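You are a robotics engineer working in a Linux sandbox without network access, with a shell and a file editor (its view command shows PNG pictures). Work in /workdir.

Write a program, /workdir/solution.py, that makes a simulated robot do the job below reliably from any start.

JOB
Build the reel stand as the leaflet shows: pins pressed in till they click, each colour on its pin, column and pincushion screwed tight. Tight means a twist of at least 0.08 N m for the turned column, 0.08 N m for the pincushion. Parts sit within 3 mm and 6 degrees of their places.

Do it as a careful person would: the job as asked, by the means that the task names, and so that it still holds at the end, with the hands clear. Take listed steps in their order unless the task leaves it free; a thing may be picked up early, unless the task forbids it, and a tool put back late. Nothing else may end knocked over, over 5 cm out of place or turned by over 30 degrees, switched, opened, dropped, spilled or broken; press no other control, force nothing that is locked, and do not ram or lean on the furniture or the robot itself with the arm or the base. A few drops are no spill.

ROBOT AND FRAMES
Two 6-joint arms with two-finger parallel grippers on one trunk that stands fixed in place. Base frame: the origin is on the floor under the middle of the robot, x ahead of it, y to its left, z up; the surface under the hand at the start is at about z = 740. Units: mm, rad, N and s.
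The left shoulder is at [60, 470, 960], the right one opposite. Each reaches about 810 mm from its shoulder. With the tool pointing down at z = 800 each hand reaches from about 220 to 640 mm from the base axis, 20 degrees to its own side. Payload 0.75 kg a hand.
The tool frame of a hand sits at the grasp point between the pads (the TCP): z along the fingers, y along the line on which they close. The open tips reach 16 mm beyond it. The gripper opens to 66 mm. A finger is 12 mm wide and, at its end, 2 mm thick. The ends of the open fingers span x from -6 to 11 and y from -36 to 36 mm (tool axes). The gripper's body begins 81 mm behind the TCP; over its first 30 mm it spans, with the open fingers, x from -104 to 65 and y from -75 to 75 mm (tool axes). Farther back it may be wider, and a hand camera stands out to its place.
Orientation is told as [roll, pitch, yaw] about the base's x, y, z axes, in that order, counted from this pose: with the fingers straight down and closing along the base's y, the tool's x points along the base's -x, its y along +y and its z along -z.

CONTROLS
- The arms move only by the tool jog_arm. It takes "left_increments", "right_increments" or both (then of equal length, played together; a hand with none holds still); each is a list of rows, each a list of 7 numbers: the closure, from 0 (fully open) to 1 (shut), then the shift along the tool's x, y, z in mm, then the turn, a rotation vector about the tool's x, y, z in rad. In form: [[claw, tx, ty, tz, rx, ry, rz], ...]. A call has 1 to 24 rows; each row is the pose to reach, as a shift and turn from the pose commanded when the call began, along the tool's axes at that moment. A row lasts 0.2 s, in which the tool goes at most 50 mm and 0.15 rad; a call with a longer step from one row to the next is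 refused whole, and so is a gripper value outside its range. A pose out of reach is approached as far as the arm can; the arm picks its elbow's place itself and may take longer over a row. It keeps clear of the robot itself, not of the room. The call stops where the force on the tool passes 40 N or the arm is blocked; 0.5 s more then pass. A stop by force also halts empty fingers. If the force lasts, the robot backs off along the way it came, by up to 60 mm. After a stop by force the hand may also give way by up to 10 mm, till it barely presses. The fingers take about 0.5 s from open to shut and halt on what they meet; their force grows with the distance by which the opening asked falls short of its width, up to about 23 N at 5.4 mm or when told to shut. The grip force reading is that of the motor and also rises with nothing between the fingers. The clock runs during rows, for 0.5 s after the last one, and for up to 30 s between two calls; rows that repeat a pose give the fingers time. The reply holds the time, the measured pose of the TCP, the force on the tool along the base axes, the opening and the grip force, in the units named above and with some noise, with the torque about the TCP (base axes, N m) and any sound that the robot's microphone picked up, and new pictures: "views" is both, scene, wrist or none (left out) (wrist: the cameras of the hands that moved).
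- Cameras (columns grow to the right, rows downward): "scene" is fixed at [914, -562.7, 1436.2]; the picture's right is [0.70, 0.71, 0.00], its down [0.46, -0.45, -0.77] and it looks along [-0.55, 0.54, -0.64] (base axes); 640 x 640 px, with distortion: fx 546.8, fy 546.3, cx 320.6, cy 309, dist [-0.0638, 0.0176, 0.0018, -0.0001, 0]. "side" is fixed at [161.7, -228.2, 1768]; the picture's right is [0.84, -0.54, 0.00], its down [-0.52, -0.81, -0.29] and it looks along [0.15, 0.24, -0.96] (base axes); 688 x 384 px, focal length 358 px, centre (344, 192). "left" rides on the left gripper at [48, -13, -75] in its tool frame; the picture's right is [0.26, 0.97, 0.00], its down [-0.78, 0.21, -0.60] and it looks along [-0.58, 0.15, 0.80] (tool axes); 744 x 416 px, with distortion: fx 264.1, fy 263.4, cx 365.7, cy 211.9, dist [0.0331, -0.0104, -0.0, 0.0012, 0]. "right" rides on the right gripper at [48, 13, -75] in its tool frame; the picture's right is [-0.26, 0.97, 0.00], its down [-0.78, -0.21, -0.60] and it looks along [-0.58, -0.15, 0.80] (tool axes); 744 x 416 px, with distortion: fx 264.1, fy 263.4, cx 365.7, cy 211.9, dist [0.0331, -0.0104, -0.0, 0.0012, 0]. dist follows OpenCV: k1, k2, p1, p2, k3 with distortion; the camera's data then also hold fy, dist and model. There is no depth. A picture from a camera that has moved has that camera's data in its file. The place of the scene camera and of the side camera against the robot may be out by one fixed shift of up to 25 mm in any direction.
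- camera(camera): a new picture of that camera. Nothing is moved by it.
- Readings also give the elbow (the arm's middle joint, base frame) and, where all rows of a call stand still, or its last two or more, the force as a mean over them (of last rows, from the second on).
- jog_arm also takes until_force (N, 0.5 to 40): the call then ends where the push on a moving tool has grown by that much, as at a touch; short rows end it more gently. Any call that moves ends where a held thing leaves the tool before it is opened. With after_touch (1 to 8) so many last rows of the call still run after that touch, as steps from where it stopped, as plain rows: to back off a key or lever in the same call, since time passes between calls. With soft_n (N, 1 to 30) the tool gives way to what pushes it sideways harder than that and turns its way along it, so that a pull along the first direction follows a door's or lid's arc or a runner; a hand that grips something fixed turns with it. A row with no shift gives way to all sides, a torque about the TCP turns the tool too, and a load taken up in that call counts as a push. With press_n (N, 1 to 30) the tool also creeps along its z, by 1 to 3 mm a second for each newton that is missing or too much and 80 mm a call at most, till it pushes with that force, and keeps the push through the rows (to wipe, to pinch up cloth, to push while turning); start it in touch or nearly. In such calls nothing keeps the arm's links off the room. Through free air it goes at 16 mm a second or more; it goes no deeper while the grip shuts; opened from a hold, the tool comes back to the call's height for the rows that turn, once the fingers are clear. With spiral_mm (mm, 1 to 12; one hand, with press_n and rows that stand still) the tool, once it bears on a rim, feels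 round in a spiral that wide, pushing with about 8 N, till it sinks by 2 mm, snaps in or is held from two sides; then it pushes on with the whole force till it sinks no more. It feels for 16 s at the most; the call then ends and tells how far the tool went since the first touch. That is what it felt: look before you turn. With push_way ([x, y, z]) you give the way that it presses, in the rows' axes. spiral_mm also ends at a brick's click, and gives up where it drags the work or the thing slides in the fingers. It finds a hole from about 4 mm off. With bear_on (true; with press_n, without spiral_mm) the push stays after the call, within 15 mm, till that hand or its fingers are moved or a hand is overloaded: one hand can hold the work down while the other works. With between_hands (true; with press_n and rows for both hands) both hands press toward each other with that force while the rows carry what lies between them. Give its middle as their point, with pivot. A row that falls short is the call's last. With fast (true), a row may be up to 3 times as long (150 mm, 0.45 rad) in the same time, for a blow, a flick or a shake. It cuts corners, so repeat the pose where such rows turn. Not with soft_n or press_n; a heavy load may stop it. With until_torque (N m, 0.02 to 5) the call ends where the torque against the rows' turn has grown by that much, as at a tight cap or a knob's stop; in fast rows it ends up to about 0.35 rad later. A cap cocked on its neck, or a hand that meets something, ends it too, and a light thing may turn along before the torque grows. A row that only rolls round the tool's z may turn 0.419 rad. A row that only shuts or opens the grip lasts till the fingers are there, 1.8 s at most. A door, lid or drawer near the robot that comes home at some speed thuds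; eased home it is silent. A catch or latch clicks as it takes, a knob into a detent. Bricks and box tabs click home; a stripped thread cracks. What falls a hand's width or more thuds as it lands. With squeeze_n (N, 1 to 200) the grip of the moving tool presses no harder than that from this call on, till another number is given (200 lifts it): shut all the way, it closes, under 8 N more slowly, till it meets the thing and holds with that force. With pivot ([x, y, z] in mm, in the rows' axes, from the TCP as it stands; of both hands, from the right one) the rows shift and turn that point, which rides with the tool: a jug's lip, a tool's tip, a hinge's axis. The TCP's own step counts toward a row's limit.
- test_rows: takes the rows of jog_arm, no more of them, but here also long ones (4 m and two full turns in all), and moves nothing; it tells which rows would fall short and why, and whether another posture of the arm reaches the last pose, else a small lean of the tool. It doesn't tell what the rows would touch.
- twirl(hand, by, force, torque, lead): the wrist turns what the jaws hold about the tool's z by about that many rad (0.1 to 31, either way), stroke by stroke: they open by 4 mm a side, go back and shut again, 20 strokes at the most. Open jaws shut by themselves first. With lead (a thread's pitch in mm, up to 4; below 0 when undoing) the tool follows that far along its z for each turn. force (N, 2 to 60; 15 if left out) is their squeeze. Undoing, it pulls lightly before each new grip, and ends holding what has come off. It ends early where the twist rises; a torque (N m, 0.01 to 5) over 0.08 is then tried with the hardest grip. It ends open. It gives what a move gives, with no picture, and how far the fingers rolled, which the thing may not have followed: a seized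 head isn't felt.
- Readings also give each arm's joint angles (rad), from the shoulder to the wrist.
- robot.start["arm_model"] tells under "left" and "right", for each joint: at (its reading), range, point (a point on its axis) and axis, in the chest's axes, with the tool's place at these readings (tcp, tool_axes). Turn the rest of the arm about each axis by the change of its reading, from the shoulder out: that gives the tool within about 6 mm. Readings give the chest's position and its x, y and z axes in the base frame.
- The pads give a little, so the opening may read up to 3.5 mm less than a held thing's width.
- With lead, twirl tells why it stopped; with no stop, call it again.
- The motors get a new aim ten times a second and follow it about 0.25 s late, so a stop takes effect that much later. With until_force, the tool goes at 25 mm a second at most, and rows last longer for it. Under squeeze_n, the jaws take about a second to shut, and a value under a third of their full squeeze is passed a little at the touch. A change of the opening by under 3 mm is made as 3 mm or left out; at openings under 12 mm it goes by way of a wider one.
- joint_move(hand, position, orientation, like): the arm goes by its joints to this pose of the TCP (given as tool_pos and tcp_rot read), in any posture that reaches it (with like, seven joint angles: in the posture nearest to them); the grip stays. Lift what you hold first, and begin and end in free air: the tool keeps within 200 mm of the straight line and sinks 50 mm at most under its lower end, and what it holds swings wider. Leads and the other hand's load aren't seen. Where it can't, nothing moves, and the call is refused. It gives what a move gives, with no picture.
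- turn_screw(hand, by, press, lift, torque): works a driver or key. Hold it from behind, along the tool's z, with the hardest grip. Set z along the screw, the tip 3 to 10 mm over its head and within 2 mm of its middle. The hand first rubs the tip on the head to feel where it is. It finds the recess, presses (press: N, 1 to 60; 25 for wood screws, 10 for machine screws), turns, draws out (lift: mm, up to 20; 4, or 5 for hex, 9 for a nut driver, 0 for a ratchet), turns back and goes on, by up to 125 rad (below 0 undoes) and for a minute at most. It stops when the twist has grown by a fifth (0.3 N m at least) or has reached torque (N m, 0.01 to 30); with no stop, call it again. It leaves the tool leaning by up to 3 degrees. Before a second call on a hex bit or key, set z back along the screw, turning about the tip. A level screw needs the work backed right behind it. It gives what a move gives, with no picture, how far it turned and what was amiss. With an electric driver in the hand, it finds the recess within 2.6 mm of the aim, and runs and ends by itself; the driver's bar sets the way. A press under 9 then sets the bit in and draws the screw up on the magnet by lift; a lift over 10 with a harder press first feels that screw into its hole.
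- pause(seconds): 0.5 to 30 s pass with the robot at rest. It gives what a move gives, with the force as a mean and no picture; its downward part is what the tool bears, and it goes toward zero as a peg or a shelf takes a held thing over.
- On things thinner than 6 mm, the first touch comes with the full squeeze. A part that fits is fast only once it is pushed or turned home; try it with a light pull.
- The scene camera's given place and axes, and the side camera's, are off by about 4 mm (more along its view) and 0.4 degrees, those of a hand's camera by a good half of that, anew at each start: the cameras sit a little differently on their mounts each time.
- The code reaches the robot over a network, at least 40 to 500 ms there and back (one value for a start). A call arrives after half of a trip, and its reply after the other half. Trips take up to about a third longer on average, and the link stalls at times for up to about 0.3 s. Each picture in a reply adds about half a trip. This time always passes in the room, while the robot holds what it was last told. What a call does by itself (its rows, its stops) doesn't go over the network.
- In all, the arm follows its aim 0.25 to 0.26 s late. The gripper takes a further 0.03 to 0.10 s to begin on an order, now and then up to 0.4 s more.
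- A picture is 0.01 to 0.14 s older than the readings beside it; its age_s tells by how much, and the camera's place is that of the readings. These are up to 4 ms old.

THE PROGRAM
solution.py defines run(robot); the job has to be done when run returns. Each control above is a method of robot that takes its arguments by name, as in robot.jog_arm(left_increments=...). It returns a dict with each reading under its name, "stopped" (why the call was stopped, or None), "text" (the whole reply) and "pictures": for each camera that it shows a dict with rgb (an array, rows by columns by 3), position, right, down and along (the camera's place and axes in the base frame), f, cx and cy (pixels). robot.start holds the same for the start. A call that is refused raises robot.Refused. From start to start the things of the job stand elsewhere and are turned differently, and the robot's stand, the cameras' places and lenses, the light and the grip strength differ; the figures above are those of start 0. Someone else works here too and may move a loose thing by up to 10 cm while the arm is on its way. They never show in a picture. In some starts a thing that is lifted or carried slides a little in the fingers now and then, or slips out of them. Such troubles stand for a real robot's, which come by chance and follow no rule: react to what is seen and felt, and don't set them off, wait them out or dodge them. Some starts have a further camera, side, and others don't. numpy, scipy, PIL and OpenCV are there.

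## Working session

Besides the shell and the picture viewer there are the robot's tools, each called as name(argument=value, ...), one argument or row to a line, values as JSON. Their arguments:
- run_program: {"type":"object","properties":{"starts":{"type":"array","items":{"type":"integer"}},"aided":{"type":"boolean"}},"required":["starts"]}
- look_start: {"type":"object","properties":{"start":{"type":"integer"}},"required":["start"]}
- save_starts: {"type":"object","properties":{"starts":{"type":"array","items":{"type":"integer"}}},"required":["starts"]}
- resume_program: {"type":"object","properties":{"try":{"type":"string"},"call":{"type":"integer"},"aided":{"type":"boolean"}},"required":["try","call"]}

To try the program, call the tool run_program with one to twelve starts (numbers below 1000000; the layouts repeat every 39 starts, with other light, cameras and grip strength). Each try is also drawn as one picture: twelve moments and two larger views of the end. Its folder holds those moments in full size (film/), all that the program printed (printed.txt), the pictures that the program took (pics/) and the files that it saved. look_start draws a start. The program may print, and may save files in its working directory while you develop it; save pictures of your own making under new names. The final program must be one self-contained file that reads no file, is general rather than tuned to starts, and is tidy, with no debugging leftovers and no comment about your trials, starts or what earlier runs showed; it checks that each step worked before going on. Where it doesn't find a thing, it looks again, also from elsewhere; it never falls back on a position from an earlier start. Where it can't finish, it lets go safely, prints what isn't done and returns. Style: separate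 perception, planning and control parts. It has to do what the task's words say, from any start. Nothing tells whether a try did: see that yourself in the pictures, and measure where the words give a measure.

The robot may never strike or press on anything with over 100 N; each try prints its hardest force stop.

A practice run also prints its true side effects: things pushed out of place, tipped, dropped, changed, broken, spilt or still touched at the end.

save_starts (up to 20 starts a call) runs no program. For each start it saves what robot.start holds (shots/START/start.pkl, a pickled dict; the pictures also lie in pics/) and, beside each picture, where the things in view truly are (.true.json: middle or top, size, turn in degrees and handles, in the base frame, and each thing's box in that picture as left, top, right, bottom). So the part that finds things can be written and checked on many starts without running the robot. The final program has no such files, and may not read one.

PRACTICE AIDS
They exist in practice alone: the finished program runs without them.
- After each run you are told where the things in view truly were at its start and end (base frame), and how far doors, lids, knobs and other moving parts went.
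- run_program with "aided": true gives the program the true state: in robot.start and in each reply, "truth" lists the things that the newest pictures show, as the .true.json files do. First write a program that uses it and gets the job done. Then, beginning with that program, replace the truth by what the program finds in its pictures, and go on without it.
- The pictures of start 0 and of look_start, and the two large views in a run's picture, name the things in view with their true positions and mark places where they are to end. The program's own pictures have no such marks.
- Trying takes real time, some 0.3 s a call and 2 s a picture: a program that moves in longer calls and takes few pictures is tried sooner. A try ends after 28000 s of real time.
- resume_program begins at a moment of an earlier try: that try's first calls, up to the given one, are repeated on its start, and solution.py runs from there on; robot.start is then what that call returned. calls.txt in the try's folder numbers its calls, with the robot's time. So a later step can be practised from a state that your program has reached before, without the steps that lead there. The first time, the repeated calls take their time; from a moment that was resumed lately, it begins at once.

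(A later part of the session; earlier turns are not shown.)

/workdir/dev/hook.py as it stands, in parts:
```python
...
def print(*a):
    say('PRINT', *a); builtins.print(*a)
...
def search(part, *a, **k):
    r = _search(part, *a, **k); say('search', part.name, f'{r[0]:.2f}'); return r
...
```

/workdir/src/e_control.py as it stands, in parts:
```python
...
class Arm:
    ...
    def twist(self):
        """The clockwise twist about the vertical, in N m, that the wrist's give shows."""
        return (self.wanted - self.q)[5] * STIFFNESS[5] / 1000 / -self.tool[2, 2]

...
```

```bash
cd /workdir; cut -c1-190 runs/015_start51/dev.log | sed -n '/=======/,$p' | head -120
```

```text
========== column t39 cpu21
>> find column [  55. -140.   61.] err[0. 0. 0.] tilt 0/0 yaw 0/-90 0.0s
>> plan column cost 3.4 right pitch 10 to [ 0.19  0.37 15.38] 0.8s
#12 t61 travel r err[-0.1 -2.3 -1.6] F[-4 -2  0] open37.8
#12 see r q0.83 n229 tool[ 0.4 -0.6  0.7] base[-0.1  0.5]
settle column 0.70
#12 see r q0.83 n362 tool[-0.1 -0.   0. ] base[-0.2  0.5] | column q0.83 n134 d[-0.1 -0.1  0.1] [-0.1  0.1 -0.2] z0.3 err[0.1 0.1 0.8] tilt 0/0 yaw 0/-90
#13 t64 approach r err[-2.7 -0.2 -2.2] F[-5 -3  0] open37.8
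#13 see r q0.79 n278 tool[0.4 0.2 0. ] base[-0.1  0.5] | column q0.76 n172 d[-0.  -0.1  0.4] [ 0.1 -0.1  1.1] z0.7 err[-0.1 -0.2  1.2] tilt 0/0 yaw 1/-90
#14 t66 approach r err[0.6 0.3 1. ] F[-3 -2  1] open37.8
#14 see r q0.74 n297 tool[0.  0.1 0.1] base[-0.2  0.4] | column q0.69 n194 d[-0.  -0.1  0.1] [ 0. -0.  0.] z0.8 err[-0.2 -0.3  1.3] tilt 0/0 yaw 1/-90
#15 see r q0.73 n292 tool[-0.1 -0.1  0.1] base[-0.5  0.6] | column q0.73 n158 d[-0.2  0.2  0.2] [-0.3  0.3  0. ] z0.7 err[ 0.4 -0.3  0.2] tilt 1/0 yaw 0/-90
#16 t70 pick r err[-0.9 -1.2 -2.4] F[ 0 -2 -3] open23.8
#17 t72 pick r err[-1.  -0.8 -2. ] F[ 0  0 -3] open23.8
#17 see r q0.79 n408 tool[-0.5  0.1 -0.3] base[-0.3  0.3] | column q0.73 n164 d[-0.1  0.   0.4] [-0.1  0.1  0. ] z40.1 err[ 0.1  0.1 -0.4] tilt 1/0 yaw 0/-90
>> plan_put cost 1.4 pitch 11 arc 135 0.0s
#18 t76 travel r err[ 0.6 -1.  -0.7] F[-1 -3  0] open23.8
#18 see r q0.80 n390 tool[ 0.1 -0.2  0.7] base[-0.1  0. ] | column q0.66 n150 d[ 0.5 -0.2  2.4] [ 0.3 -0.2 -0.1] z41.9 err[-0.5 -0.3  0.4] tilt 1/1 yaw 75/-15
#19 t79 approach r err[-0.9  0.3 -1.1] F[-1 -1  1] open23.8
#19 see r q0.80 n402 tool[-0.2 -0.1 -0.3] base[-0.2 -0.1] | column q0.64 n151 d[-0.1  0.   0.1] [-0. -0.  0.] z29.9 err[-0.3  0.3  0.4] tilt 0/0 yaw 75/-15
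#20 t81 approach r err[-0.  -0.1 -0.5] F[1 0 1] open23.8
>> line_up miss[-0.04 -0.16 15.54] offset[0. 0.] 0.1s
#21 t83 sink r err[0.7 0.3 0.4] F[0 1 2] open23.8
#22 t84 sink r err[0.7 0.2 2.6] F[ 0 -1  4] open23.8
>> sink column miss[ 0.99  0.4  12.57] entry 13.0 0.0s
#23 t86 put r err[-1.  -1.  -2.5] F[ 1  0 -2] open23.8
#23 see r q0.81 n392 tool[ 0.2 -0.2  0.4] base[-0.2 -0.1] | column q0.67 n150 d[ 0.1 -0.  -0. ] [ 0.   0.1 -0. ] z42.2 err[ 0.  -0.3  0.7] tilt 0/0 yaw 75/-15
#24 t89 approach r err[1.1 0.7 0.8] F[0 2 2] open23.8
#24 see r q0.80 n390 tool[-0.1  0.1 -0.2] base[-0.2 -0.1] | column q0.65 n150 d[-0.1  0.1  0. ] [-0.  -0.1  0. ] z31.9 err[-0.6 -0.5  0.4] tilt 0/0 yaw 75/-15
#25 t91 approach r err[-0.1  0.7  0.8] F[1 1 1] open23.8
#26 t93 approach r err[0.5 0.4 0.9] F[1 2 0] open23.8
#27 t95 approach r err[0.3 0.3 0.4] F[0 2 1] open23.8
>> line_up miss[ 0.05  0.21 16.44] offset[-0.4 -0.2] 0.1s
#28 t97 sink r err[-0.2 -0.6 -0.3] F[-1 -1  1] open23.8
#29 t99 sink r err[ 0.  -0.8  0.3] F[1 2 2] open23.8
#30 t100 sink r err[ 0.1 -0.3 -1.5] F[3 2 3] open23.8
#31 t102 sink r err[ 0.2 -0.3  1.4] F[2 2 7] open23.8
>> sink column miss[-0.15 -0.47  5.41] entry 13.0 0.0s
#32 t106 stroke r err[ 0.1 -0.6  0.4] F[6 6 0] open23.8 twist0.031 T[-0.06, 0.11, 0.04]
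#33 t110 stroke r err[ 0.1 -0.8  0.7] F[-3 -4  0] open23.8 twist0.043 T[0.09, -0.09, 0.08]
#35 t114 withdraw r err[-0.2 -2.7 -3.5] F[ 0  0 -2] open38.6
#37 t121 travel r err[ 0.8  0.8 -1.4] F[-1  0  0] open38.6
#37 see r q0.81 n414 tool[ 0.1  0.1 -0.2] base[-0.4 -0.1] | column q0.58 n133 d[-0.1 -0.1  0. ] [-0. -0.  0.] z20.1 err[-0.3 -0.2  0.6] tilt 0/0 yaw -60/-150
#38 t124 approach r err[ 1.7 -0.2  0.6] F[1 1 2] open38.6
#38 see r q0.81 n484 tool[-0.1  0.3 -0.1] base[-0.5 -0.1] | column q0.70 n207 d[ 0.1 -0.4  0.5] [ 0.2  0.  -0. ] z20.6 err[-0.2 -0.8  1.1] tilt 0/0 yaw -60/-150
#39 t126 approach r err[-0.9 -1.4 -3. ] F[-2 -2  0] open38.6
#39 see r q0.80 n500 tool[-0.2 -0.1  0. ] base[-0.5 -0.2] | column q0.68 n209 d[ 0.  -0.1  0. ] [ 0. -0. -0.] z20.6 err[-0.2 -1.   1.1] tilt 0/0 yaw -60/-150
#40 t129 approach r err[ 0.4  0.2 -0. ] F[ 0 -1  1] open38.6
#40 see r q0.79 n493 tool[ 0.3 -0.1  0.5] base[-0.5 -0.2] | column q0.64 n214 d[ 0.  -0.1  0. ] [-0.  -0.1 -0. ] z20.6 err[-0.2 -1.   1.1] tilt 0/0 yaw -60/-150
#42 t134 stroke r err[ 0.3 -0.6  0.4] F[5 5 0] open23.8 twist0.040 T[-0.06, 0.16, 0.07]
#43 t138 stroke r err[ 0.6 -0.4  0.6] F[-3 -5  0] open23.8 twist0.008 T[0.21, -0.01, 0.07]
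#46 t146 screw_on r err[-3.   0.1 -2.5] F[-6 -5  0] open38.6 twist-0.035 T[-0.03, -0.06, -0.08]
#46 see r q0.81 n483 tool[-0.1  0.1 -0.4] base[-0.7 -0.3] | column q0.67 n190 d[-0.2 -0.2 -0.3] [0. 0. 0.] z20.3 err[ 0.7 -1.2  0.8] tilt 0/0 yaw -60/76
#47 t149 approach r err[-1.  -0.7 -1.5] F[-2 -2  2] open38.6
#47 see r q0.82 n503 tool[0.1 0.  0. ] base[-0.8 -0.4] | column q0.69 n212 d[-0.  -0.2  0. ] [-0. -0. -0.] z20.3 err[ 0.6 -1.3  0.8] tilt 0/0 yaw -60/76
#49 t154 stroke r err[ 0.4 -0.6  0.6] F[ 6  4 -2] open23.8 twist0.067 T[0.03, 0.18, 0.06]
#50 t158 stroke r err[ 0.6 -0.9  0.6] F[-3 -7  2] open23.8 twist0.073 T[0.04, -0.12, 0.08]
#53 t166 screw_on r err[-2.8  1.  -2. ] F[-5 -5  0] open38.6 twist-0.036 T[-0.04, -0.07, -0.05]
#53 see r q0.81 n482 tool[-0.  -0.2 -0.2] base[-0.9 -0.4] | column q0.69 n191 d[-0.1 -0.  -0.3] [-0.  0.  0.] z20.0 err[ 0.5 -0.3  1.5] tilt 0/0 yaw -60/-59
#54 t168 approach r err[0.8 1.1 1.6] F[0 0 2] open38.6
#54 see r q0.81 n491 tool[0.  0.1 0.5] base[-0.9 -0.7] | column q0.70 n215 d[-0.1  0.1 -0.6] [-0.1 -0.1 -0. ] z19.4 err[ 0.4 -0.1  0.9] tilt 0/0 yaw -60/-59
#55 t170 approach r err[-1.  -1.5 -2.3] F[-3 -3  1] open38.6
#55 see r q0.80 n505 tool[-0.1 -0.  -0.2] base[-0.9 -0.6] | column q0.71 n209 d[-0.  -0.1  0.4] [0.1 0.1 0. ] z19.7 err[ 0.4 -0.3  1.2] tilt 0/0 yaw -60/-59
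#56 t173 approach r err[0.5 0.6 1.1] F[ 0 -1  1] open38.6
#56 see r q0.81 n487 tool[ 0.1  0.1 -0. ] base[-0.9 -0.6] | column q0.68 n210 d[ 0.1 -0.2  0.2] [ 0.  -0.1 -0. ] z19.9 err[ 0.4 -0.5  1.4] tilt 0/0 yaw -60/-59
#58 t178 stroke r err[-0.1  0.2  0.4] F[ 4  5 -2] open23.8 twist0.110 T[-0.05, 0.09, 0.06]
#59 t182 stroke r err[1.  0.1 0.6] F[-2 -5  0] open23.8 twist0.036 T[0.17, -0.01, 0.09]
#62 t190 screw_on r err[-2.1  0.6 -1.3] F[-3 -2  1] open38.6 twist-0.006 T[-0.02, 0.04, -0.07]
#62 see r q0.81 n485 tool[-0.4 -0.4 -0.1] base[-0.8 -0.4] | column q0.67 n191 d[ 0.1  0.1 -0.2] [-0.  0.  0.] z19.7 err[ 0.6 -1.4  1.2] tilt 0/0 yaw -60/166
#63 t193 approach r err[-2.3 -1.2 -3.2] F[-3 -4  1] open38.6
#63 see r q0.80 n499 tool[0.1 0.2 0.1] base[-0.8 -0.6] | column q0.67 n197 d[-0.1 -0.1 -0.1] [ 0. -0. -0.] z19.6 err[ 0.5 -1.5  1.1] tilt 0/0 yaw -60/166
#64 t195 approach r err[0.6 0.9 2.2] F[-1  0  2] open38.6
#64 see r q0.82 n493 tool[ 0.3 -0.   0.1] base[-0.9 -0.7] | column q0.71 n218 d[-0.1  0.1 -0.5] [-0.2 -0.1 -0. ] z19.1 err[ 0.3 -1.2  0.6] tilt 0/0 yaw -60/166
#65 t197 approach r err[1.3 0.6 0.9] F[-1  1  0] open38.6
#65 see r q0.82 n489 tool[-0.1  0.1 -0.2] base[-0.8 -0.7] | column q0.70 n211 d[ 0.1 -0.1  0.4] [0.1 0.1 0. ] z19.4 err[ 0.5 -1.3  0.9] tilt 0/0 yaw -60/166
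#66 t200 approach r err[0.7 0.3 0.5] F[ 0 -1  2] open38.6
#66 see r q0.79 n490 tool[-0.   0.   0.1] base[-0.8 -0.6] | column q0.65 n212 d[ 0.  -0.   0.1] [ 0.1 -0.   0. ] z19.5 err[ 0.5 -1.4  1. ] tilt 0/0 yaw -60/166
#68 t205 stroke r err[-0.1  0.1  0.6] F[ 2  2 -3] open23.8 twist0.052 T[-0.02, -0.15, 0.06]
#69 t209 stroke r err[ 0.8 -0.3  0.7] F[ 0 -2  3] open23.8 twist0.034 T[-0.16, 0.03, 0.08]
#72 t217 screw_on r err[-2.9  0.4 -2.7] F[-7 -5  1] open38.6 twist-0.042 T[-0.02, -0.03, -0.04]
#72 see r q0.80 n483 tool[ 0.  -0.2  0. ] base[-0.8 -0.5] | column q0.65 n189 d[-0.1  0.  -0.3] [-0.  0.  0.] z19.3 err[ 0.5 -1.4  0.8] tilt 0/0 yaw -60/31
#73 t219 approach r err[-1.2 -0.6 -1.3] F[-2 -2  1] open38.6
#73 see r q0.80 n502 tool[-0.  -0.1 -0.3] base[-0.8 -0.5] | column q0.67 n209 d[ 0.   0.  -0.1] [ 0.  0. -0.] z19.2 err[ 0.5 -1.4  0.7] tilt 0/0 yaw -60/31
#74 t222 approach r err[-1.1 -0.2 -2. ] F[-3 -4  2] open38.6
#74 see r q0.80 n502 tool[ 0.1 -0.1 -0.1] base[-0.8 -0.5] | column q0.68 n211 d[ 0.  0. -0.] [0. 0. 0.] z19.2 err[ 0.5 -1.4  0.7] tilt 0/0 yaw -60/31
#76 t227 stroke r err[ 0.1 -0.4  0.3] F[ 4  4 -1] open23.8 twist0.056 T[0.02, 0.14, 0.07]
#77 t231 stroke r err[ 0.6 -1.   0.8] F[-4 -7  1] open23.8 twist0.050 T[0.19, -0.08, 0.09]
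#80 t239 screw_on r err[-2.4  0.9 -0.5] F[-6 -5  1] open38.6 twist-0.063 T[0.03, -0.03, -0.01]
#80 see r q0.83 n472 tool[-0.1  0.3  0.2] base[-0.9 -0.7] | column q0.71 n186 d[-0.1 -0.2 -0.3] [0. 0. 0.] z18.9 err[ 0.4 -0.6  1.4] tilt 0/0 yaw -60/-103
#81 t241 approach r err[1.6 1.  2.4] F[1 1 1] open38.6
#81 see r q0.82 n488 tool[ 0.2 -0.   0.4] base[-0.9 -0.9] | column q0.71 n214 d[-0.1  0.1 -0.6] [-0.2 -0.  -0. ] z18.3 err[ 0.3 -0.3  0.8] tilt 0/0 yaw -60/-103
#82 t244 approach r err[ 0.   0.2 -0.8] F[-1 -1  1] open38.6
#82 see r q0.81 n496 tool[-0.1  0.1 -0.2] base[-1.  -0.8] | column q0.69 n212 d[ 0.  -0.1  0.4] [0.1 0.  0. ] z18.7 err[ 0.3 -0.6  1.2] tilt 0/0 yaw -60/-103
#84 t249 stroke r err[-0.2 -0.3  0.9] F[ 5  6 -3] open23.8 twist0.060 T[-0.03, 0.13, 0.07]
#85 t252 stroke r err[ 0.7 -0.5  0.8] F[-3 -6  1] open23.8 twist0.050 T[0.18, -0.01, 0.08]
#88 t261 screw_on r err[-2.8  0.3 -1.8] F[-7 -6  0] open38.6 twist-0.038 T[-0.02, -0.08, -0.06]
#88 see r q0.81 n481 tool[-0.1 -0.1 -0.1] base[-1.  -0.8] | column q0.68 n189 d[-0.   0.  -0.2] [-0.  0. -0.] z18.5 err[ 0.3 -0.5  1. ] tilt 0/0 yaw -60/122
#89 t263 approach r err[0.8 0.7 1.6] F[0 1 1] open38.6
#89 see r q0.81 n492 tool[0.1 0.  0.5] base[-1.  -0.9] | column q0.69 n215 d[-0.1  0.1 -0.6] [-0.1 -0.1 -0. ] z17.9 err[ 0.1 -0.4  0.4] tilt 0/0 yaw -60/122
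#90 t266 approach r err[-0.4 -1.6 -1.2] F[-2 -1  0] open38.6
#90 see r q0.81 n496 tool[-0.4 -0.1 -0.7] base[-1.  -0.8] | column q0.71 n210 d[ 0.1 -0.1  0.4] [0.1 0.1 0. ] z18.2 err[ 0.3 -0.5  0.7] tilt 0/0 yaw -60/122
#91 t268 approach r err[0.7 0.2 2.4] F[1 0 1] open38.6
#91 see r q0.80 n499 tool[ 0.4  0.2 -0.1] base[-1.1 -1. ] | column q0.68 n218 d[-0.1  0.  -0.3] [-0.1 -0.1  0. ] z17.9 err[ 0.1 -0.4  0.4] tilt 0/0 yaw -60/122
#92 t270 approach r err[-0.5 -0.4 -2.2] F[-1 -1  1] open38.6
#92 see r q0.81 n498 tool[-0.2 -0.1  0.3] base[-1.  -0.8] | column q0.71 n211 d[ 0.1 -0.   0.3] [0.1 0.1 0. ] z18.3 err[ 0.3 -0.6  0.8] tilt 0/0 yaw -60/122
#94 t276 stroke r err[ 0.4 -0.   0.5] F[ 5  5 -2] open23.8 twist0.068 T[-0.03, 0.18, 0.03]
#95 t279 stroke r err[ 0.8 -0.9  0.8] F[-4 -5  0] open23.8 twist0.066 T[-0.05, -0.01, 0.04]
#98 t288 screw_on r err[-2.5  0.8 -0.6] F[-8 -4  0] open38.6 twist-0.041 T[0.05, 0.0, -0.08]
#98 see r q0.83 n477 tool[-0.  -0.1 -0.3] base[-1.  -0.7] | column q0.72 n188 d[ 0.  -0.  -0.1] [-0.  0.  0.] z18.2 err[ 0.3 -0.6  0.7] tilt 0/0 yaw -60/-12
#99 t290 approach r err[ 0.1 -0.3 -0.1] F[-1 -2  1] open38.6
#99 see r q0.83 n489 tool[0.1 0.1 0.2] base[-1.  -0.8] | column q0.72 n210 d[ 0.  -0.1 -0.1] [-0.  0. -0.] z18.1 err[ 0.3 -0.7  0.6] tilt 0/0 yaw -60/-12
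#101 t295 stroke r err[ 0.3 -0.3  0.5] F[ 4  5 -1] open23.8 twist0.041 T[-0.04, 0.16, 0.06]
#102 t299 stroke r err[ 0.8 -0.8  0.8] F[-3 -4  1] open23.8 twist0.023 T[0.17, -0.07, 0.07]
#105 t307 screw_on r err[-2.7  0.8 -0.7] F[-6 -5 -1] open38.6 twist-0.030 T[-0.04, -0.02, -0.05]
#105 see r q0.82 n474 tool[ 0.  -0.1 -0.1] base[-1.  -0.7] | column q0.71 n185 d[ 0.  -0.  -0.3] [-0. -0. -0.] z17.8 err[ 0.3 -0.7  1.3] tilt 0/0 yaw -60/-147
#106 t310 approach r err[-1.5 -0.5 -2.2] F[-4 -3  0] open38.6
#106 see r q0.81 n493 tool[-0.  -0.1  0.2] base[-1.  -0.8] | column q0.68 n204 d[-0.   0.  -0.1] [-0. -0. -0.] z17.7 err[ 0.3 -0.7  1.2] tilt 0/0 yaw -60/-147
#107 t312 approach r err[1.  0.5 1. ] F[-2  0  1] open38.6
#107 see r q0.81 n499 tool[0.  0.1 0.1] base[-1. -1.] | column q0.70 n221 d[-0.   0.1 -0.5] [-0.1 -0.1 -0. ] z17.2 err[ 0.2 -0.4  0.7] tilt 0/0 yaw -60/-147
#108 t314 approach r err[-0.2 -1.1 -0.2] F[-4 -2  1] open38.6
```

```bash
cd /workdir; cat > dev/strokes.py <<'P'
import re,sys
for run in sys.argv[1:]:
    tw=[];n=0
    for l in open(f'/workdir/runs/{run}/dev.log'):
        if ' stroke ' in l: tw.append(re.search(r'twist(\S+)',l)[1]+'/'+re.search(r'T\[.*, (\S+)\]',l)[1]); after=True
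        elif ' see ' in l and tw:
            print(l.split()[0],' '.join(tw),re.search(r'base\[.*?\]',l)[0],re.search(r' z(\S+) ',l)[1],l.split('/')[-1].strip()); tw=[]; n+=1
            if n>34: break
        elif '!!!' in l or 'PRINT' in l or 'plan' in l: print(l.strip())
P
python dev/strokes.py 015_start51 015_start64
```

```text
>> plan column cost 3.4 right pitch 10 to [ 0.19  0.37 15.38] 0.8s
>> plan_put cost 1.4 pitch 11 arc 135 0.0s
#37 0.031/0.04 0.043/0.08 base[-0.4 -0.1] 20.1 -150
#46 0.040/0.07 0.008/0.07 base[-0.7 -0.3] 20.3 76
#53 0.067/0.06 0.073/0.08 base[-0.9 -0.4] 20.0 -59
#62 0.110/0.06 0.036/0.09 base[-0.8 -0.4] 19.7 166
#72 0.052/0.06 0.034/0.08 base[-0.8 -0.5] 19.3 31
#80 0.056/0.07 0.050/0.09 base[-0.9 -0.7] 18.9 -103
#88 0.060/0.07 0.050/0.08 base[-1.  -0.8] 18.5 122
#98 0.068/0.03 0.066/0.04 base[-1.  -0.7] 18.2 -12
#105 0.041/0.06 0.023/0.07 base[-1.  -0.7] 17.8 -147
#114 0.015/0.02 0.034/0.05 base[-1.  -0.7] 17.4 79
#121 0.074/0.06 0.096/0.25 base[-1.  -0.8] 17.2 -15
#128 0.045/0.17 0.118/0.24 base[-0.7 -0.6] 17.0 -15
#135 0.072/0.18 0.096/0.23 base[-0.7 -0.6] 17.1 -15
#143 0.131/0.24 0.106/0.28 base[-0.6 -0.4] 17.0 -15
#150 0.085/0.17 0.096/0.28 base[-0.4 -0.3] 17.0 -15
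#157 0.058/0.14 0.110/0.23 base[-0.7 -0.4] 17.1 -15
#164 0.098/0.19 0.103/0.3 base[-0.6 -0.4] 17.1 -15
#171 0.080/0.21 0.078/0.27 base[-0.7 -0.4] 17.1 -15
#179 0.057/0.16 0.077/0.31 base[-0.6 -0.4] 17.1 -15
#186 0.052/0.16 0.069/0.21 base[-0.6 -0.4] 17.1 -15
#196 0.095/0.19 0.098/0.26 base[-0.6 -0.4] 17.0 -16
#204 0.074/0.19 0.078/0.17 base[-0.5 -0.3] 17.1 -16
#211 0.014/0.13 0.077/0.23 base[-0.4 -0.2] 17.1 -16
#218 0.109/0.22 0.066/0.25 base[-0.3 -0.3] 17.1 -16
#226 0.073/0.13 0.097/0.24 base[-0.2 -0.3] 17.1 -16
#233 0.105/0.17 0.127/0.23 base[-0.3 -0.2] 17.2 -16
#242 0.080/0.17 0.135/0.23 base[-0.3 -0.2] 17.1 -16
PRINT column: the column does not get tight
#255 0.136/0.18 0.081/0.26 base[-0.2 -0.1] 17.1 -16
#262 0.088/0.17 0.064/0.21 base[-0.2 -0.1] 17.1 -16
#269 0.111/0.15 0.088/0.28 base[-0.3 -0.1] 17.1 -16
#277 0.109/0.2 0.110/0.25 base[-0.1 -0.2] 17.0 -16
#284 0.077/0.19 0.124/0.28 base[-0.2 -0.1] 17.1 -16
#291 0.109/0.17 0.091/0.26 base[-0.3 -0.2] 17.1 -16
#299 0.099/0.19 0.079/0.24 base[-0.2 -0.2] 17.0 -16
#307 0.082/0.19 0.094/0.27 base[-0.3 -0.1] 17.1 -16
>> plan column cost 4.1 right pitch 20 to [-0.01  0.08 15.38] 0.5s
>> plan_put cost 1.9 pitch 20 arc 105 0.0s
#28 -0.051/0.06 0.019/0.06 base[-0.3 -0.1] 20.0 -135
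#35 0.048/0.03 0.046/0.07 base[-0.3 -0.2] 20.0 120
#40 0.086/0.06 0.036/0.06 base[-0.3 -0.3] 19.7 14
#46 0.017/0.04 0.057/0.11 base[-0.6 -0.3] 19.4 -93
#52 0.009/0.07 0.028/0.08 base[-0.6 -0.3] 19.1 162
#58 0.097/0.05 0.042/0.04 base[-0.5 -0.3] 18.8 57
#67 0.076/0.04 0.024/0.08 base[-0.4 -0.1] 18.6 -48
#73 0.083/0.03 0.068/0.02 base[-0.4 -0.1] 18.3 -153
#79 0.114/0.02 0.041/0.07 base[-0.4 -0.1] 18.0 102
#85 0.029/0.06 0.044/0.09 base[-0.4 -0. ] 17.7 -4
#91 0.064/0.09 0.009/0.07 base[-0.4  0. ] 17.4 -109
#97 0.106/0.06 0.017/0.08 base[-0.4  0.2] 17.1 145
#103 0.058/0.06 0.016/0.1 base[-0.3  0.3] 16.8 40
#109 -0.020/0.1 0.048/0.25 base[-0.3  0.2] 16.6 -31
#115 0.026/0.3 0.084/0.28 base[-0.3  0.2] 16.6 -31
#122 0.076/0.22 0.101/0.31 base[-0.2  0.2] 16.6 -31
#128 0.101/0.27 0.123/0.24 base[-0.3  0.2] 16.6 -31
#135 0.114/0.24 0.042/0.28 base[-0.3  0.1] 16.6 -31
#141 0.077/0.22 0.065/0.28 base[-0.3  0.1] 16.6 -31
#148 0.079/0.25 0.010/0.3 base[-0.3  0.2] 16.6 -31
#156 0.100/0.24 0.069/0.27 base[-0.3  0.2] 16.6 -31
#164 0.101/0.2 0.063/0.22 base[-0.2  0.1] 16.6 -31
#171 0.042/0.2 0.157/0.28 base[-0.3  0. ] 16.6 -31
#176 0.101/0.26 0.096/0.32 base[-0.2  0. ] 16.6 -31
#183 0.090/0.25 0.111/0.31 base[-0.2 -0.1] 16.6 -31
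#189 0.095/0.24 0.044/0.28 base[-0.2 -0. ] 16.6 -31
#195 0.138/0.26 0.074/0.25 base[-0.2 -0.1] 16.6 -31
#200 0.040/0.25 0.047/0.2 base[-0.3 -0.1] 16.6 -31
#205 0.085/0.27 0.049/0.21 base[-0.3 -0.1] 16.6 -31
#211 0.071/0.23 0.070/0.35 base[-0.2 -0.1] 16.6 -31
#217 0.084/0.26 0.087/0.26 base[-0.2 -0.1] 16.6 -31
#222 0.013/0.26 0.055/0.2 base[-0.2  0. ] 16.7 -31
#227 0.072/0.24 0.097/0.27 base[-0.4 -0.2] 16.6 -31
#234 0.097/0.22 0.021/0.31 base[-0.4 -0.2] 16.6 -31
#240 0.009/0.26 0.089/0.15 base[-0.3 -0.1] 16.6 -31
```

```bash
cd /workdir; cut -c1-200 runs/015_start0/dev.log | sed -n '/=======/,$p' | grep -v "^>> find\|>> plan pin\|approach" | head -130
```

```text
========== pin for the green reel t41 cpu18
#12 t61 travel r err[ 0.4  0.1 -0.6] F[3 0 0] open66.0
#13 t66 travel l err[-0.8  3.7 -2.7] F[-5  3  1] open20.2
#13 see l q0.91 n270 tool[-0.1  1.1 -0.1] base[-0.  -0.6] | pin 1 q0.67 n49 d[-0.   0.  -0.2] [-0.9 -0.1  0. ] z-0.2 err[-0.1  0.5  0.3] tilt 1/0 yaw 0/-90
#14 see l q0.90 n265 tool[-0.1 -0.  -0.2] base[-0.2 -1.1] | pin 1 q0.82 n64 d[ 0.1 -0.2  0.1] [0.4 0.  0. ] z-0.0 err[-0.   0.1  0.5] tilt 0/0 yaw 0/-90
#15 see l q0.93 n277 tool[-0.1 -0.2  0. ] base[-0.3 -1.5] | pin 1 q0.89 n64 d[ 0.  -0.2 -0. ] [0.4 0.  0. ] z-0.1 err[ 0.  -0.3  0.4] tilt 0/0 yaw 0/-90
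#16 see l q0.91 n200 tool[-0.  -0.2  0.1] base[ 0.  -1.8] | pin 1 q0.78 n33 d[ 0.3  0.  -0.1] [-0.1  0.7  0. ] z-0.0 err[-0.2 -0.6  0.5] tilt 1/0 yaw -0/-90
#17 t77 pick l err[-0.7  0.2 -2.3] F[-1  1 -2] open4.6
#18 t79 pick l err[-0.3 -0.7 -2.1] F[ 0  1 -4] open4.6
#18 see l q0.95 n311 tool[ 0.4  0.2 -0. ] base[-0.3 -1.1] | pin 1 q0.83 n56 d[-0.7  0.2  0.4] [-0.1 -1.7  0.1] z49.0 err[ 0.1 -0.1  0.5] tilt 1/0 yaw -0/-90
>> plan_put cost 1.2 pitch 34 arc 0 0.0s
#19 t84 travel l err[-1.5  1.7 -5.2] F[-5  8  0] open4.6
#19 see l q0.78 n437 tool[ 0.2 -0.1  0. ] base[-0.1 -0.3] | pin 1 q0.39 n55 d[-0.3 -0.1  0.5] [-0.  -1.4 -0. ] z35.7 err[ 0.3 -0.6  0.2] tilt 1/2 yaw 45/-45
#20 see l q0.76 n410 tool[-0.1  0.1  0.1] base[-0.  -0.2] | pin 1 q0.53 n56 d[ 0.6 -0.1 -0.1] [ 0.2  1.1 -0.1] z25.8 err[ 0.3 -0.5  0.3] tilt 1/3 yaw 45/-45
>> line_up miss[-0.13  0.4  12.12] offset[0. 0.] 0.1s
#23 t93 sink l err[ 0.6 -0.1  0.3] F[-2  0  1] open4.6
#24 t95 sink l err[ 0.3  0.1 -0. ] F[-4  7  1] open4.6
#25 t97 sink l err[0.3 0.  0.8] F[-2  3  2] open4.6
#26 t99 sink l err[ 0.4 -0.4  1.1] F[-5  6  3] open4.6
#27 t101 sink l err[ 0.7 -0.9  4. ] F[-3  4  5] open4.6
>> sink pin 1 miss[ 0.89 -0.99  0.88] entry 8.9 0.0s
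#29 t106 withdraw l err[ 1.7 -1.7  3.6] F[ 6 -6 -2] open19.8
#29 see l q0.82 n404 tool[-0.1  0.1 -0. ] base[-0.1 -0.2] | pin 1 q0.69 n56 d[ 0.1 -0.   0.7] [0.1 0.5 0. ] z17.0 err[ 0.3 -0.3 -0.5] tilt 0/0 yaw 45/-54
#31 t113 travel l err[-0.5 -0.4  0.8] F[2 0 1] open19.8
#32 t118 travel r err[ 0.6 -0.9 -2.2] F[-5 -5  1] open0.0
#32 see r q0.83 n277 tool[ 1.  -0.3  0.1] base[-0.2 -0.2] | pin 1 q0.52 n57 d[-0.1  0.1 -0.1] [-0.4 -0.2  0. ] z17.0 err[ 0.2  0.  -0.5] tilt 0/0 yaw 45/-54
#34 t123 press_home r err[0.9 1.8 1.2] F[4 3 4] open0.0
#35 t125 press_home r err[1.5 2.1 4.2] F[1 1 5] open0.0
#37 jog_arm !!! None snap
#39 t133 press_home r err[-0.8 -1.5 -1.9] F[ 4  3 -2] open0.0
#39 see r q0.83 n281 tool[-0.   0.2 -0.3] base[-0.2 -0.3] | pin 1 q0.45 n55 d[-0.1  0.  -0.7] [ 0.2 -0.3 -0. ] z16.3 err[-0.1 -0.1 -0.2] tilt 0/0 yaw 45/-54
CHECKPOINT pin_for_the_blue_reel call 39
========== pin for the blue reel t133 cpu21
#40 t140 travel r err[ 0.5 -0.3  0. ] F[3 0 1] open0.0
#41 t146 travel l err[-2.5  1.6 -1.2] F[-4  3  1] open19.8
#41 see l q0.90 n311 tool[ 0.3 -0.2 -0.2] base[-0.3 -0.6] | pin 2 q0.86 n53 d[-0.  -0.1 -0. ] [ 0.1  0.1 -0. ] z-0.0 err[ 0.  -0.1  0.5] tilt 0/0 yaw 0/-90
#42 see l q0.73 n259 tool[-0.2 -0.2 -0.2] base[-0.1 -1. ] | pin 2 q0.77 n67 d[ 0.1 -0.1 -0.2] [0.1 0.2 0. ] z-0.3 err[ 0.2 -0.2  0.2] tilt 0/0 yaw 0/-90
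#43 see l q0.74 n262 tool[-0.   0.  -0.1] base[-0.3 -1.1] | pin 2 q0.79 n67 d[ 0.2 -0.1 -0.1] [0.1 0.2 0. ] z-0.4 err[ 0.5 -0.4  0.1] tilt 1/0 yaw 0/-90
#44 see l q0.84 n300 tool[ 0.1 -0.1 -0.2] base[-0.1 -1.3] | pin 2 q0.96 n30 d[ 0.6  0.2 -0.3] [-0.2  1.4  0. ] z-0.5 err[ 0.2  0.1 -1. ] tilt 2/0 yaw 0/-90
#45 t156 pick l err[0.6 0.  0.4] F[ 3 -3 -2] open4.8
#46 t158 pick l err[-0.5  0.6 -1.9] F[ 1  0 -2] open4.8
#46 see l q0.83 n361 tool[-0.   0.2  0.3] base[ 0.1 -0.4] | pin 2 q0.95 n44 d[-1.2 -0.1  0.3] [ 0.1 -2.2 -0. ] z49.2 err[ 0.7 -0.1 -0.3] tilt 0/1 yaw 0/-90
>> plan_put cost 0.3 pitch 19 arc 0 0.0s
#47 t161 travel l err[-1.9  2.  -1.9] F[-6  6  0] open4.8
#47 see l q0.77 n337 tool[ 0.2  0.1 -0. ] base[ 0.  -0.2] | pin 2 q0.93 n45 d[-0.1 -0.  -0.1] [ 0.1  0.1 -0. ] z26.3 err[ 0.4  0.1 -0.2] tilt 1/1 yaw -0/-90
#48 see l q0.75 n323 tool[-0.1 -0.3 -0.1] base[ 0.2 -0.2] | pin 2 q0.73 n45 d[ 0.4 -0.  -0. ] [ 0.1  0.7 -0.1] z13.7 err[ 0.1  0.1 -0.8] tilt 1/1 yaw -0/-90
>> line_up miss[ 0.76 -0.76 14.83] offset[0. 0.] 0.1s
#52 t173 sink l err[-0.7 -0.9 -0.2] F[0 0 2] open4.8
#53 t175 sink l err[-0.1 -0.4  1.3] F[-5  4  2] open4.8
#54 t177 sink l err[ 0.1 -0.3  1.3] F[-2  1  2] open4.8
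#55 t179 sink l err[-0.3  0.1  1.5] F[-1  2  2] open4.8
#56 t181 sink l err[ 0.  -0.   1.2] F[-6  5  4] open4.8
#57 t183 sink l err[ 0.4 -0.3  4.1] F[-6  6  5] open4.8
>> sink pin 2 miss[ 0.36 -0.43 -0.7 ] entry 12.1 0.0s
#59 t188 withdraw l err[-0.6  0.   0.9] F[ 6 -5 -1] open19.8
#60 t194 travel l err[0.9 0.4 0.4] F[3 0 1] open19.8
#62 t201 travel r err[-1.1 -1.4 -1.6] F[-4 -5  2] open20.0
#62 see r q0.87 n400 tool[-0.2  0.2  0.6] base[ 0.1 -0.3] | pin 2 q0.86 n51 d[-0.   0.  -0.2] [-0.  -0.2 -0. ] z-0.2 err[-0.1  0.   0.3] tilt 0/0 yaw 0/-90
#63 see r q0.87 n322 tool[ 0.1  0.3 -0.1] base[-0.3 -0.8] | pin 2 q0.88 n64 d[0.2 0.1 0.1] [-0.2  0.4 -0. ] z-0.1 err[0.3 0.2 0.4] tilt 0/0 yaw 0/-90
#64 see r q0.90 n350 tool[ 0.1 -0.4 -0.4] base[-0.3 -0.8] | pin 2 q0.91 n64 d[0.3 0.1 0. ] [-0.2  0.5 -0. ] z-0.1 err[0.9 0.4 0.4] tilt 1/0 yaw 0/-90
#65 see r q0.92 n334 tool[ 0.1 -0.   0. ] base[-0.2 -0.8] | pin 2 q0.83 n35 d[ 0.4  0.  -0.4] [ 0.   1.3 -0. ] z-0.1 err[ 1.   0.5 -0.6] tilt 2/1 yaw 0/-90
#66 t211 pick r err[0.8 0.1 1.1] F[ 3  6 -4] open4.6
#67 t214 pick r err[0.3 2.7 5.1] F[ 4  4 -3] open4.6
#67 see r q0.96 n250 tool[-0.2  0.1  0.3] base[-0.3 -0.9] | pin 2 q0.87 n54 d[-0.5 -0.2  0.5] [ 0.  -1.5 -0. ] z56.4 err[ 1.3  0.2 -0.1] tilt 0/0 yaw 1/-90
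>> plan_put cost 1.0 pitch 45 arc 0 0.0s
#68 t219 travel r err[-0.4  0.  -0.5] F[-1 -2  1] open4.6
#68 see r q0.94 n277 tool[-0.4 -0.5  0.4] base[-0.1 -0.5] | pin 2 q0.97 n57 d[-0.1 -0.1  0.1] [ 0.  -0.2 -0. ] z41.1 err[ 0.7 -1.5  0.6] tilt 0/0 yaw -60/-150
#69 see r q0.89 n253 tool[-0.1  0.1  0.1] base[-0.1 -0.5] | pin 2 q0.90 n60 d[ 0.5  0.  -0.5] [-0.1  1.6  0.1] z27.3 err[ 0.4 -1.3 -0.2] tilt 2/0 yaw -60/-150
>> line_up miss[-0.64  0.47 10.64] offset[0. 0.] 0.1s
#73 t231 sink r err[-0.   0.6  0.4] F[-3 -3  3] open4.6
#74 t233 sink r err[0.5 0.3 3.1] F[-4 -4  5] open4.6
>> sink pin 2 miss[0.59 0.44 8.97] entry 8.9 0.0s
#75 t235 put r err[ 0.6  0.6 -1.5] F[ 1  2 -2] open4.6
#75 see r q0.94 n282 tool[-0.1  0.  -0. ] base[-0.1 -0.5] | pin 2 q0.93 n57 d[-0.4 -0.1  0.4] [ 0.1 -1.  -0.1] z39.7 err[ 0.5 -0.9  0.2] tilt 1/2 yaw -60/-150
#76 see r q0.90 n260 tool[-0.   0.1  0.1] base[-0.  -0.6] | pin 2 q0.83 n60 d[ 0.3  0.1 -0.3] [-0.1  1.1  0.1] z27.2 err[ 0.7 -0.9  0.7] tilt 1/1 yaw -60/-150
>> line_up miss[-0.35 -0.89 10.45] offset[-0.4 -0.2] 0.1s
#80 t248 sink r err[ 0.  -0.  -0.1] F[-1 -1  1] open4.6
#81 t250 sink r err[-0.1  0.1 -0.7] F[-2 -3  2] open4.6
#82 t251 sink r err[ 0.2 -0.1 -0.2] F[ 0 -2  2] open4.6
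#83 t253 sink r err[0.8 0.2 1.3] F[-5 -4  5] open4.6
#84 t255 sink r err[0.9 0.4 4.2] F[-6 -5  5] open4.6
>> sink pin 2 miss[0.68 0.24 1.15] entry 8.9 0.0s
#86 t260 withdraw r err[ 2.8 -0.7 -0.1] F[ 4  5 -4] open19.6
#86 see r q0.92 n253 tool[-0.   0.1  0.1] base[ 0.  -0.4] | pin 2 q0.78 n53 d[ 0.  -0.1  0.5] [0.1 0.3 0. ] z16.7 err[ 0.1 -0.8 -0.8] tilt 0/0 yaw -61/-167
#87 t266 travel r err[-2.2  0.4 -2.2] F[-3 -1  0] open0.0
#87 see r q0.70 n327 tool[ 0.4  0.  -0.4] base[ 0.1 -0.2] | pin 2 q0.19 n41 d[-0.1  0.2  0. ] [-0.4 -0.   0. ] z16.8 err[ 0.  -0.4 -0.7] tilt 0/0 yaw -61/-167
PRINT pin for the blue reel: the pin 2 is not where it was
Traceback (most recent call last):
  File "solution.py", line 1830, in attempt
    return step(*arguments)
  File "solution.py", line 1781, in fit_pin
    self.press_home(pin, socket)
    ~~~~~~~~~~~~~~~^^^^^^^^^^^^^
  File "solution.py", line 1751, in press_home
    self.sight(arm, pin, spread((.3, .3, .5), (.015, .015, .01)))
    ~~~~~~~~~~^^^^^^^^^^^^^^^^^^^^^^^^^^^^^^^^^^^^^^^^^^^^^^^^^^^
  File "solution.py", line 1564, in sight
    raise Trouble(f'the {part.name} is not where it was')
<run_path>.Trouble: the pin 2 is not where it was

#89 t271 retreat r err[-1.1  0.1 -3.3] F[ 1  1 -2] open14.0
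#91 t275 travel r err[ 1.1  1.  -1.7] F[ 5  3 -1] open66.0
#91 see r q0.89 n521 tool[-0.7  0.2  0.5] base[0.2 0.3]
#92 t279 travel r err[-0.9 -1.4 -1.9] F[-5 -6  1] open66.0
#92 see r q0.87 n469 tool[ 0.4 -0.3  0.1] base[ 0.2 -0.1]
search pin 2 0.58
#93 t288 travel r err[-0.5  0.5  0.5] F[4 1 1] open66.0
#94 t293 travel l err[-1.   0.9 -0.4] F[-3  3  0] open19.8
#94 see l q0.92 n302 tool[-0.5  0.2  0.1] base[ 0.2 -0.2] | pin 3 q0.82 n52 d[ 0. -0. -0.] [-0.   0.3  0. ] z-0.0 err[ 0.1 -0.   0.5] tilt 0/0 yaw -0/-90
#95 see l q0.83 n301 tool[ 0.2 -0.3 -0.1] base[ 0.2 -0.2] | pin 3 q0.70 n67 d[ 0.1 -0.  -0.3] [-0.   0.2  0. ] z-0.3 err[ 0.3 -0.   0.2] tilt 0/0 yaw 0/-90
#96 see l q0.85 n315 tool[-0.2 -0.2 -0.1] base[ 0.2 -0.2] | pin 3 q0.79 n67 d[ 0.2 -0.  -0.1] [-0.   0.2  0. ] z-0.4 err[ 0.6 -0.1  0.1] tilt 1/0 yaw 0/-90
#97 see l q0.90 n277 tool[0.3 0.3 0.1] base[ 0.2 -0.2] | pin 3 q0.96 n28 d[ 0.3  0.1 -0.2] [ 0.4  0.7 -0.2] z-0.3 err[ 0.8 -0.3 -0.8] tilt 1/1 yaw 0/-90
#98 t303 pick l err[ 0.1 -0.2 -0.9] F[ 1  0 -2] open4.8
#99 t306 pick l err[-1.  -0.6 -1.5] F[ 0  0 -2] open4.8
#99 see l q0.95 n332 tool[ 0.  -0.  -0.1] base[-0.  -0.3] | pin 3 q0.97 n42 d[-0.8  0.1  0.1] [-0.2 -1.2  0.1] z49.4 err[ 0.9 -0.1 -0.1] tilt 1/1 yaw 0/-90
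>> plan_put cost 0.4 pitch 20 arc 0 0.0s
#100 t309 travel l err[-1.1  1.5 -2.5] F[-6  5  1] open4.8
#100 see l q0.84 n415 tool[0.2 0.1 0.1] base[ 0.5 -0. ] | pin 3 q0.83 n42 d[ 0. -0.  0.] [-0.   0.1  0. ] z25.7 err[ 1.1 -0.4 -0.8] tilt 0/0 yaw -15/-105
#101 see l q0.80 n376 tool[-0.   0.3  0.1] base[0.3 0.2] | pin 3 q0.69 n42 d[ 0.2 -0.1 -0.1] [ 0.2  0.4 -0.1] z12.6 err[ 0.5  0.3 -0.9] tilt 1/1 yaw -14/-104
>> line_up miss[ 0.42 -0.21 14.38] offset[0. 0.] 0.1s
#104 t319 sink l err[ 0.3 -0.6  1.5] F[1 0 1] open4.8
#105 t321 sink l err[ 0.4 -0.1  2.5] F[-1  0  1] open4.8
>> sink pin 3 miss[ 0.45 -0.08 11.59] entry 12.1 0.0s
#106 t323 put l err[-1.2 -0.3  0.8] F[ 2 -2 -2] open4.8
#106 see l q0.83 n432 tool[-0.1 -0.4 -0.2] base[0.3 0. ] | pin 3 q0.90 n41 d[-0.1 -0.1  0.1] [ 0.  -0.3  0. ] z28.7 err[ 0.6  0.2 -0.8] tilt 0/0 yaw -15/-105
#107 see l q0.82 n390 tool[0.2 0.  0.2] base[0.3 0.2] | pin 3 q0.73 n41 d[0. 0. 0.] [-0.  0.  0.] z17.0 err[ 0.9 -0.6 -0.5] tilt 0/1 yaw -15/-105
>> line_up miss[-0.13 -0.25 14.28] offset[-0.6  0. ] 0.1s
#111 t335 sink l err[ 0.1 -0.5 -0.7] F[1 0 2] open4.8
#112 t337 sink l err[ 0.7 -0.9  1.3] F[1 0 2] open4.8
#113 t339 sink l err[ 0.7 -0.4  1.5] F[-1  0  1] open4.8
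```

```bash
cd /workdir; cut -c1-180 runs/015_start0/dev.log | sed -n '/^#113 /,$p' | grep  ">> sink\|PRINT\|pin 3 q\|!!!\|plan" | awk '/see/{n++; if(n%3)next} {print}' | head -50
```

```text
>> sink pin 3 miss[ 0.55 -0.27 -0.61] entry 12.1 0.0s
>> plan pin 3 cost 5.5 right pitch 45 to [ 45.15 -44.96  16.24] 0.4s
#123 see r q0.93 n347 tool[ 0.2 -0.1  0.2] base[-0.2 -0.7] | pin 3 q0.93 n64 d[ 0.3  0.1 -0. ] [-0.1  0.4 -0. ] z-0.2 err[0.7 0.7 0.3] tilt 1/0 yaw -16/-105
>> plan_put cost 1.0 pitch 45 arc 0 0.0s
#127 see r q0.89 n284 tool[-0.1 -0.3  0.9] base[ 0.1 -0.5] | pin 3 q0.85 n57 d[ 0.4 -0.4 -0.4] [ 0.3  1.4 -0.2] z43.1 err[ 0.4 -1.3  0.6] tilt 2/0 yaw -75/-165
>> sink pin 3 miss[-0.87  5.25 10.71] entry 8.9 0.0s
#135 see r q0.83 n264 tool[0.  0.  0.4] base[ 0.1 -0.9] | pin 3 q0.72 n55 d[ 0.   0.1 -0.1] [-0.1  0.4  0.1] z32.3 err[ 0.8 -1.3 -0.2] tilt 1/2 yaw -72/-162
>> sink pin 3 miss[-0.29  5.48 10.61] entry 8.9 0.0s
>> sink pin 3 miss[-1.75  4.92 11.53] entry 8.9 0.0s
#147 see r q0.86 n295 tool[ 0.2  0.2 -0.1] base[-0.1 -1.4] | pin 3 q0.68 n56 d[-0.2 -0.   0.2] [ 0.  -0.4 -0. ] z32.8 err[ 1.  -0.5  0.3] tilt 0/2 yaw -68/-157
>> sink pin 3 miss[ 0.49  4.98 11.29] entry 8.9 0.0s
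#155 see r q0.86 n280 tool[-0.  0. -0.] base[ 0.1 -1.7] | pin 3 q0.69 n53 d[-0.5  0.   0.5] [ 0.  -1.3 -0.1] z27.9 err[ 1.3 -0.3  0.4] tilt 1/3 yaw -65/-155
>> sink pin 3 miss[-0.95  4.22 11.78] entry 8.9 0.0s
>> sink pin 3 miss[1.01 3.96 9.73] entry 8.9 0.0s
#168 see r q0.85 n293 tool[ 0.3  0.1 -0.2] base[ 1.1 -1.7] | pin 3 q0.73 n56 d[-0.1  0.1  0.1] [-0.2 -0.3  0.2] z29.5 err[ 1.6 -0.5  0. ] tilt 0/1 yaw -63/-152
>> sink pin 3 miss[-0.47  2.81  9.72] entry 8.9 0.0s
#176 see r q0.85 n301 tool[-0.2  0.1  0. ] base[ 0.5 -2.8] | pin 3 q0.64 n60 d[ 0.2  0.  -0.2] [-0.1  0.6  0.1] z29.2 err[ 1.6 -0.1 -0.3] tilt 1/1 yaw -61/-152
>> sink pin 3 miss[ 0.93  2.09 10.18] entry 8.9 0.0s
>> sink pin 3 miss[ 0.25 -1.13 15.53] entry 8.9 0.0s
#188 see r q0.83 n279 tool[-0.1  0.1 -0.3] base[ 0.9 -3.8] | pin 3 q0.65 n58 d[ 0.6 -0.2 -0.7] [ 0.3  2.1 -0.3] z31.8 err[1.  0.9 0.3] tilt 3/6 yaw -62/-154
>> sink pin 3 miss[ 2.09 -0.17 14.93] entry 8.9 0.0s
#195 see r q0.79 n258 tool[-0.5 -0.1  0.5] base[ 1.4 -4.2] | pin 3 q0.59 n59 d[ 0.3 -0.  -0.5] [ 0.   1.3 -0. ] z31.4 err[ 1.1  0.1 -0.1] tilt 1/5 yaw -63/-155
>> sink pin 3 miss[ 1.04  0.27 14.9 ] entry 8.9 0.0s
>> sink pin 3 miss[ 2.74  0.96 15.27] entry 8.9 0.0s
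#203 see r q0.75 n257 tool[-0.2 -0.  -0.4] base[ 1.6 -4.7] | pin 3 q0.51 n60 d[ 0.3 -0.1 -0.3] [ 0.1  1.  -0.1] z31.5 err[ 1.   1.  -0.1] tilt 2/7 yaw -62/-154
>> sink pin 3 miss[ 2.61  0.79 15.09] entry 8.9 0.0s
#210 see r q0.74 n246 tool[-0.1 -0.1  0.3] base[ 1.8 -5.2] | pin 3 q0.49 n59 d[ 0.2 -0.1 -0.2] [ 0.   0.7 -0.1] z31.5 err[ 1.1  0.6 -0. ] tilt 1/6 yaw -61/-153
>> sink pin 3 miss[ 2.53  0.9  15.07] entry 8.9 0.0s
PRINT pin for the blue reel: the pin 3 does not go in
>> plan_put cost inf pitch 61 arc 0 0.0s
>> plan_put cost inf pitch 61 arc 0 0.0s
>> plan_put cost inf pitch 61 arc 0 0.0s
```

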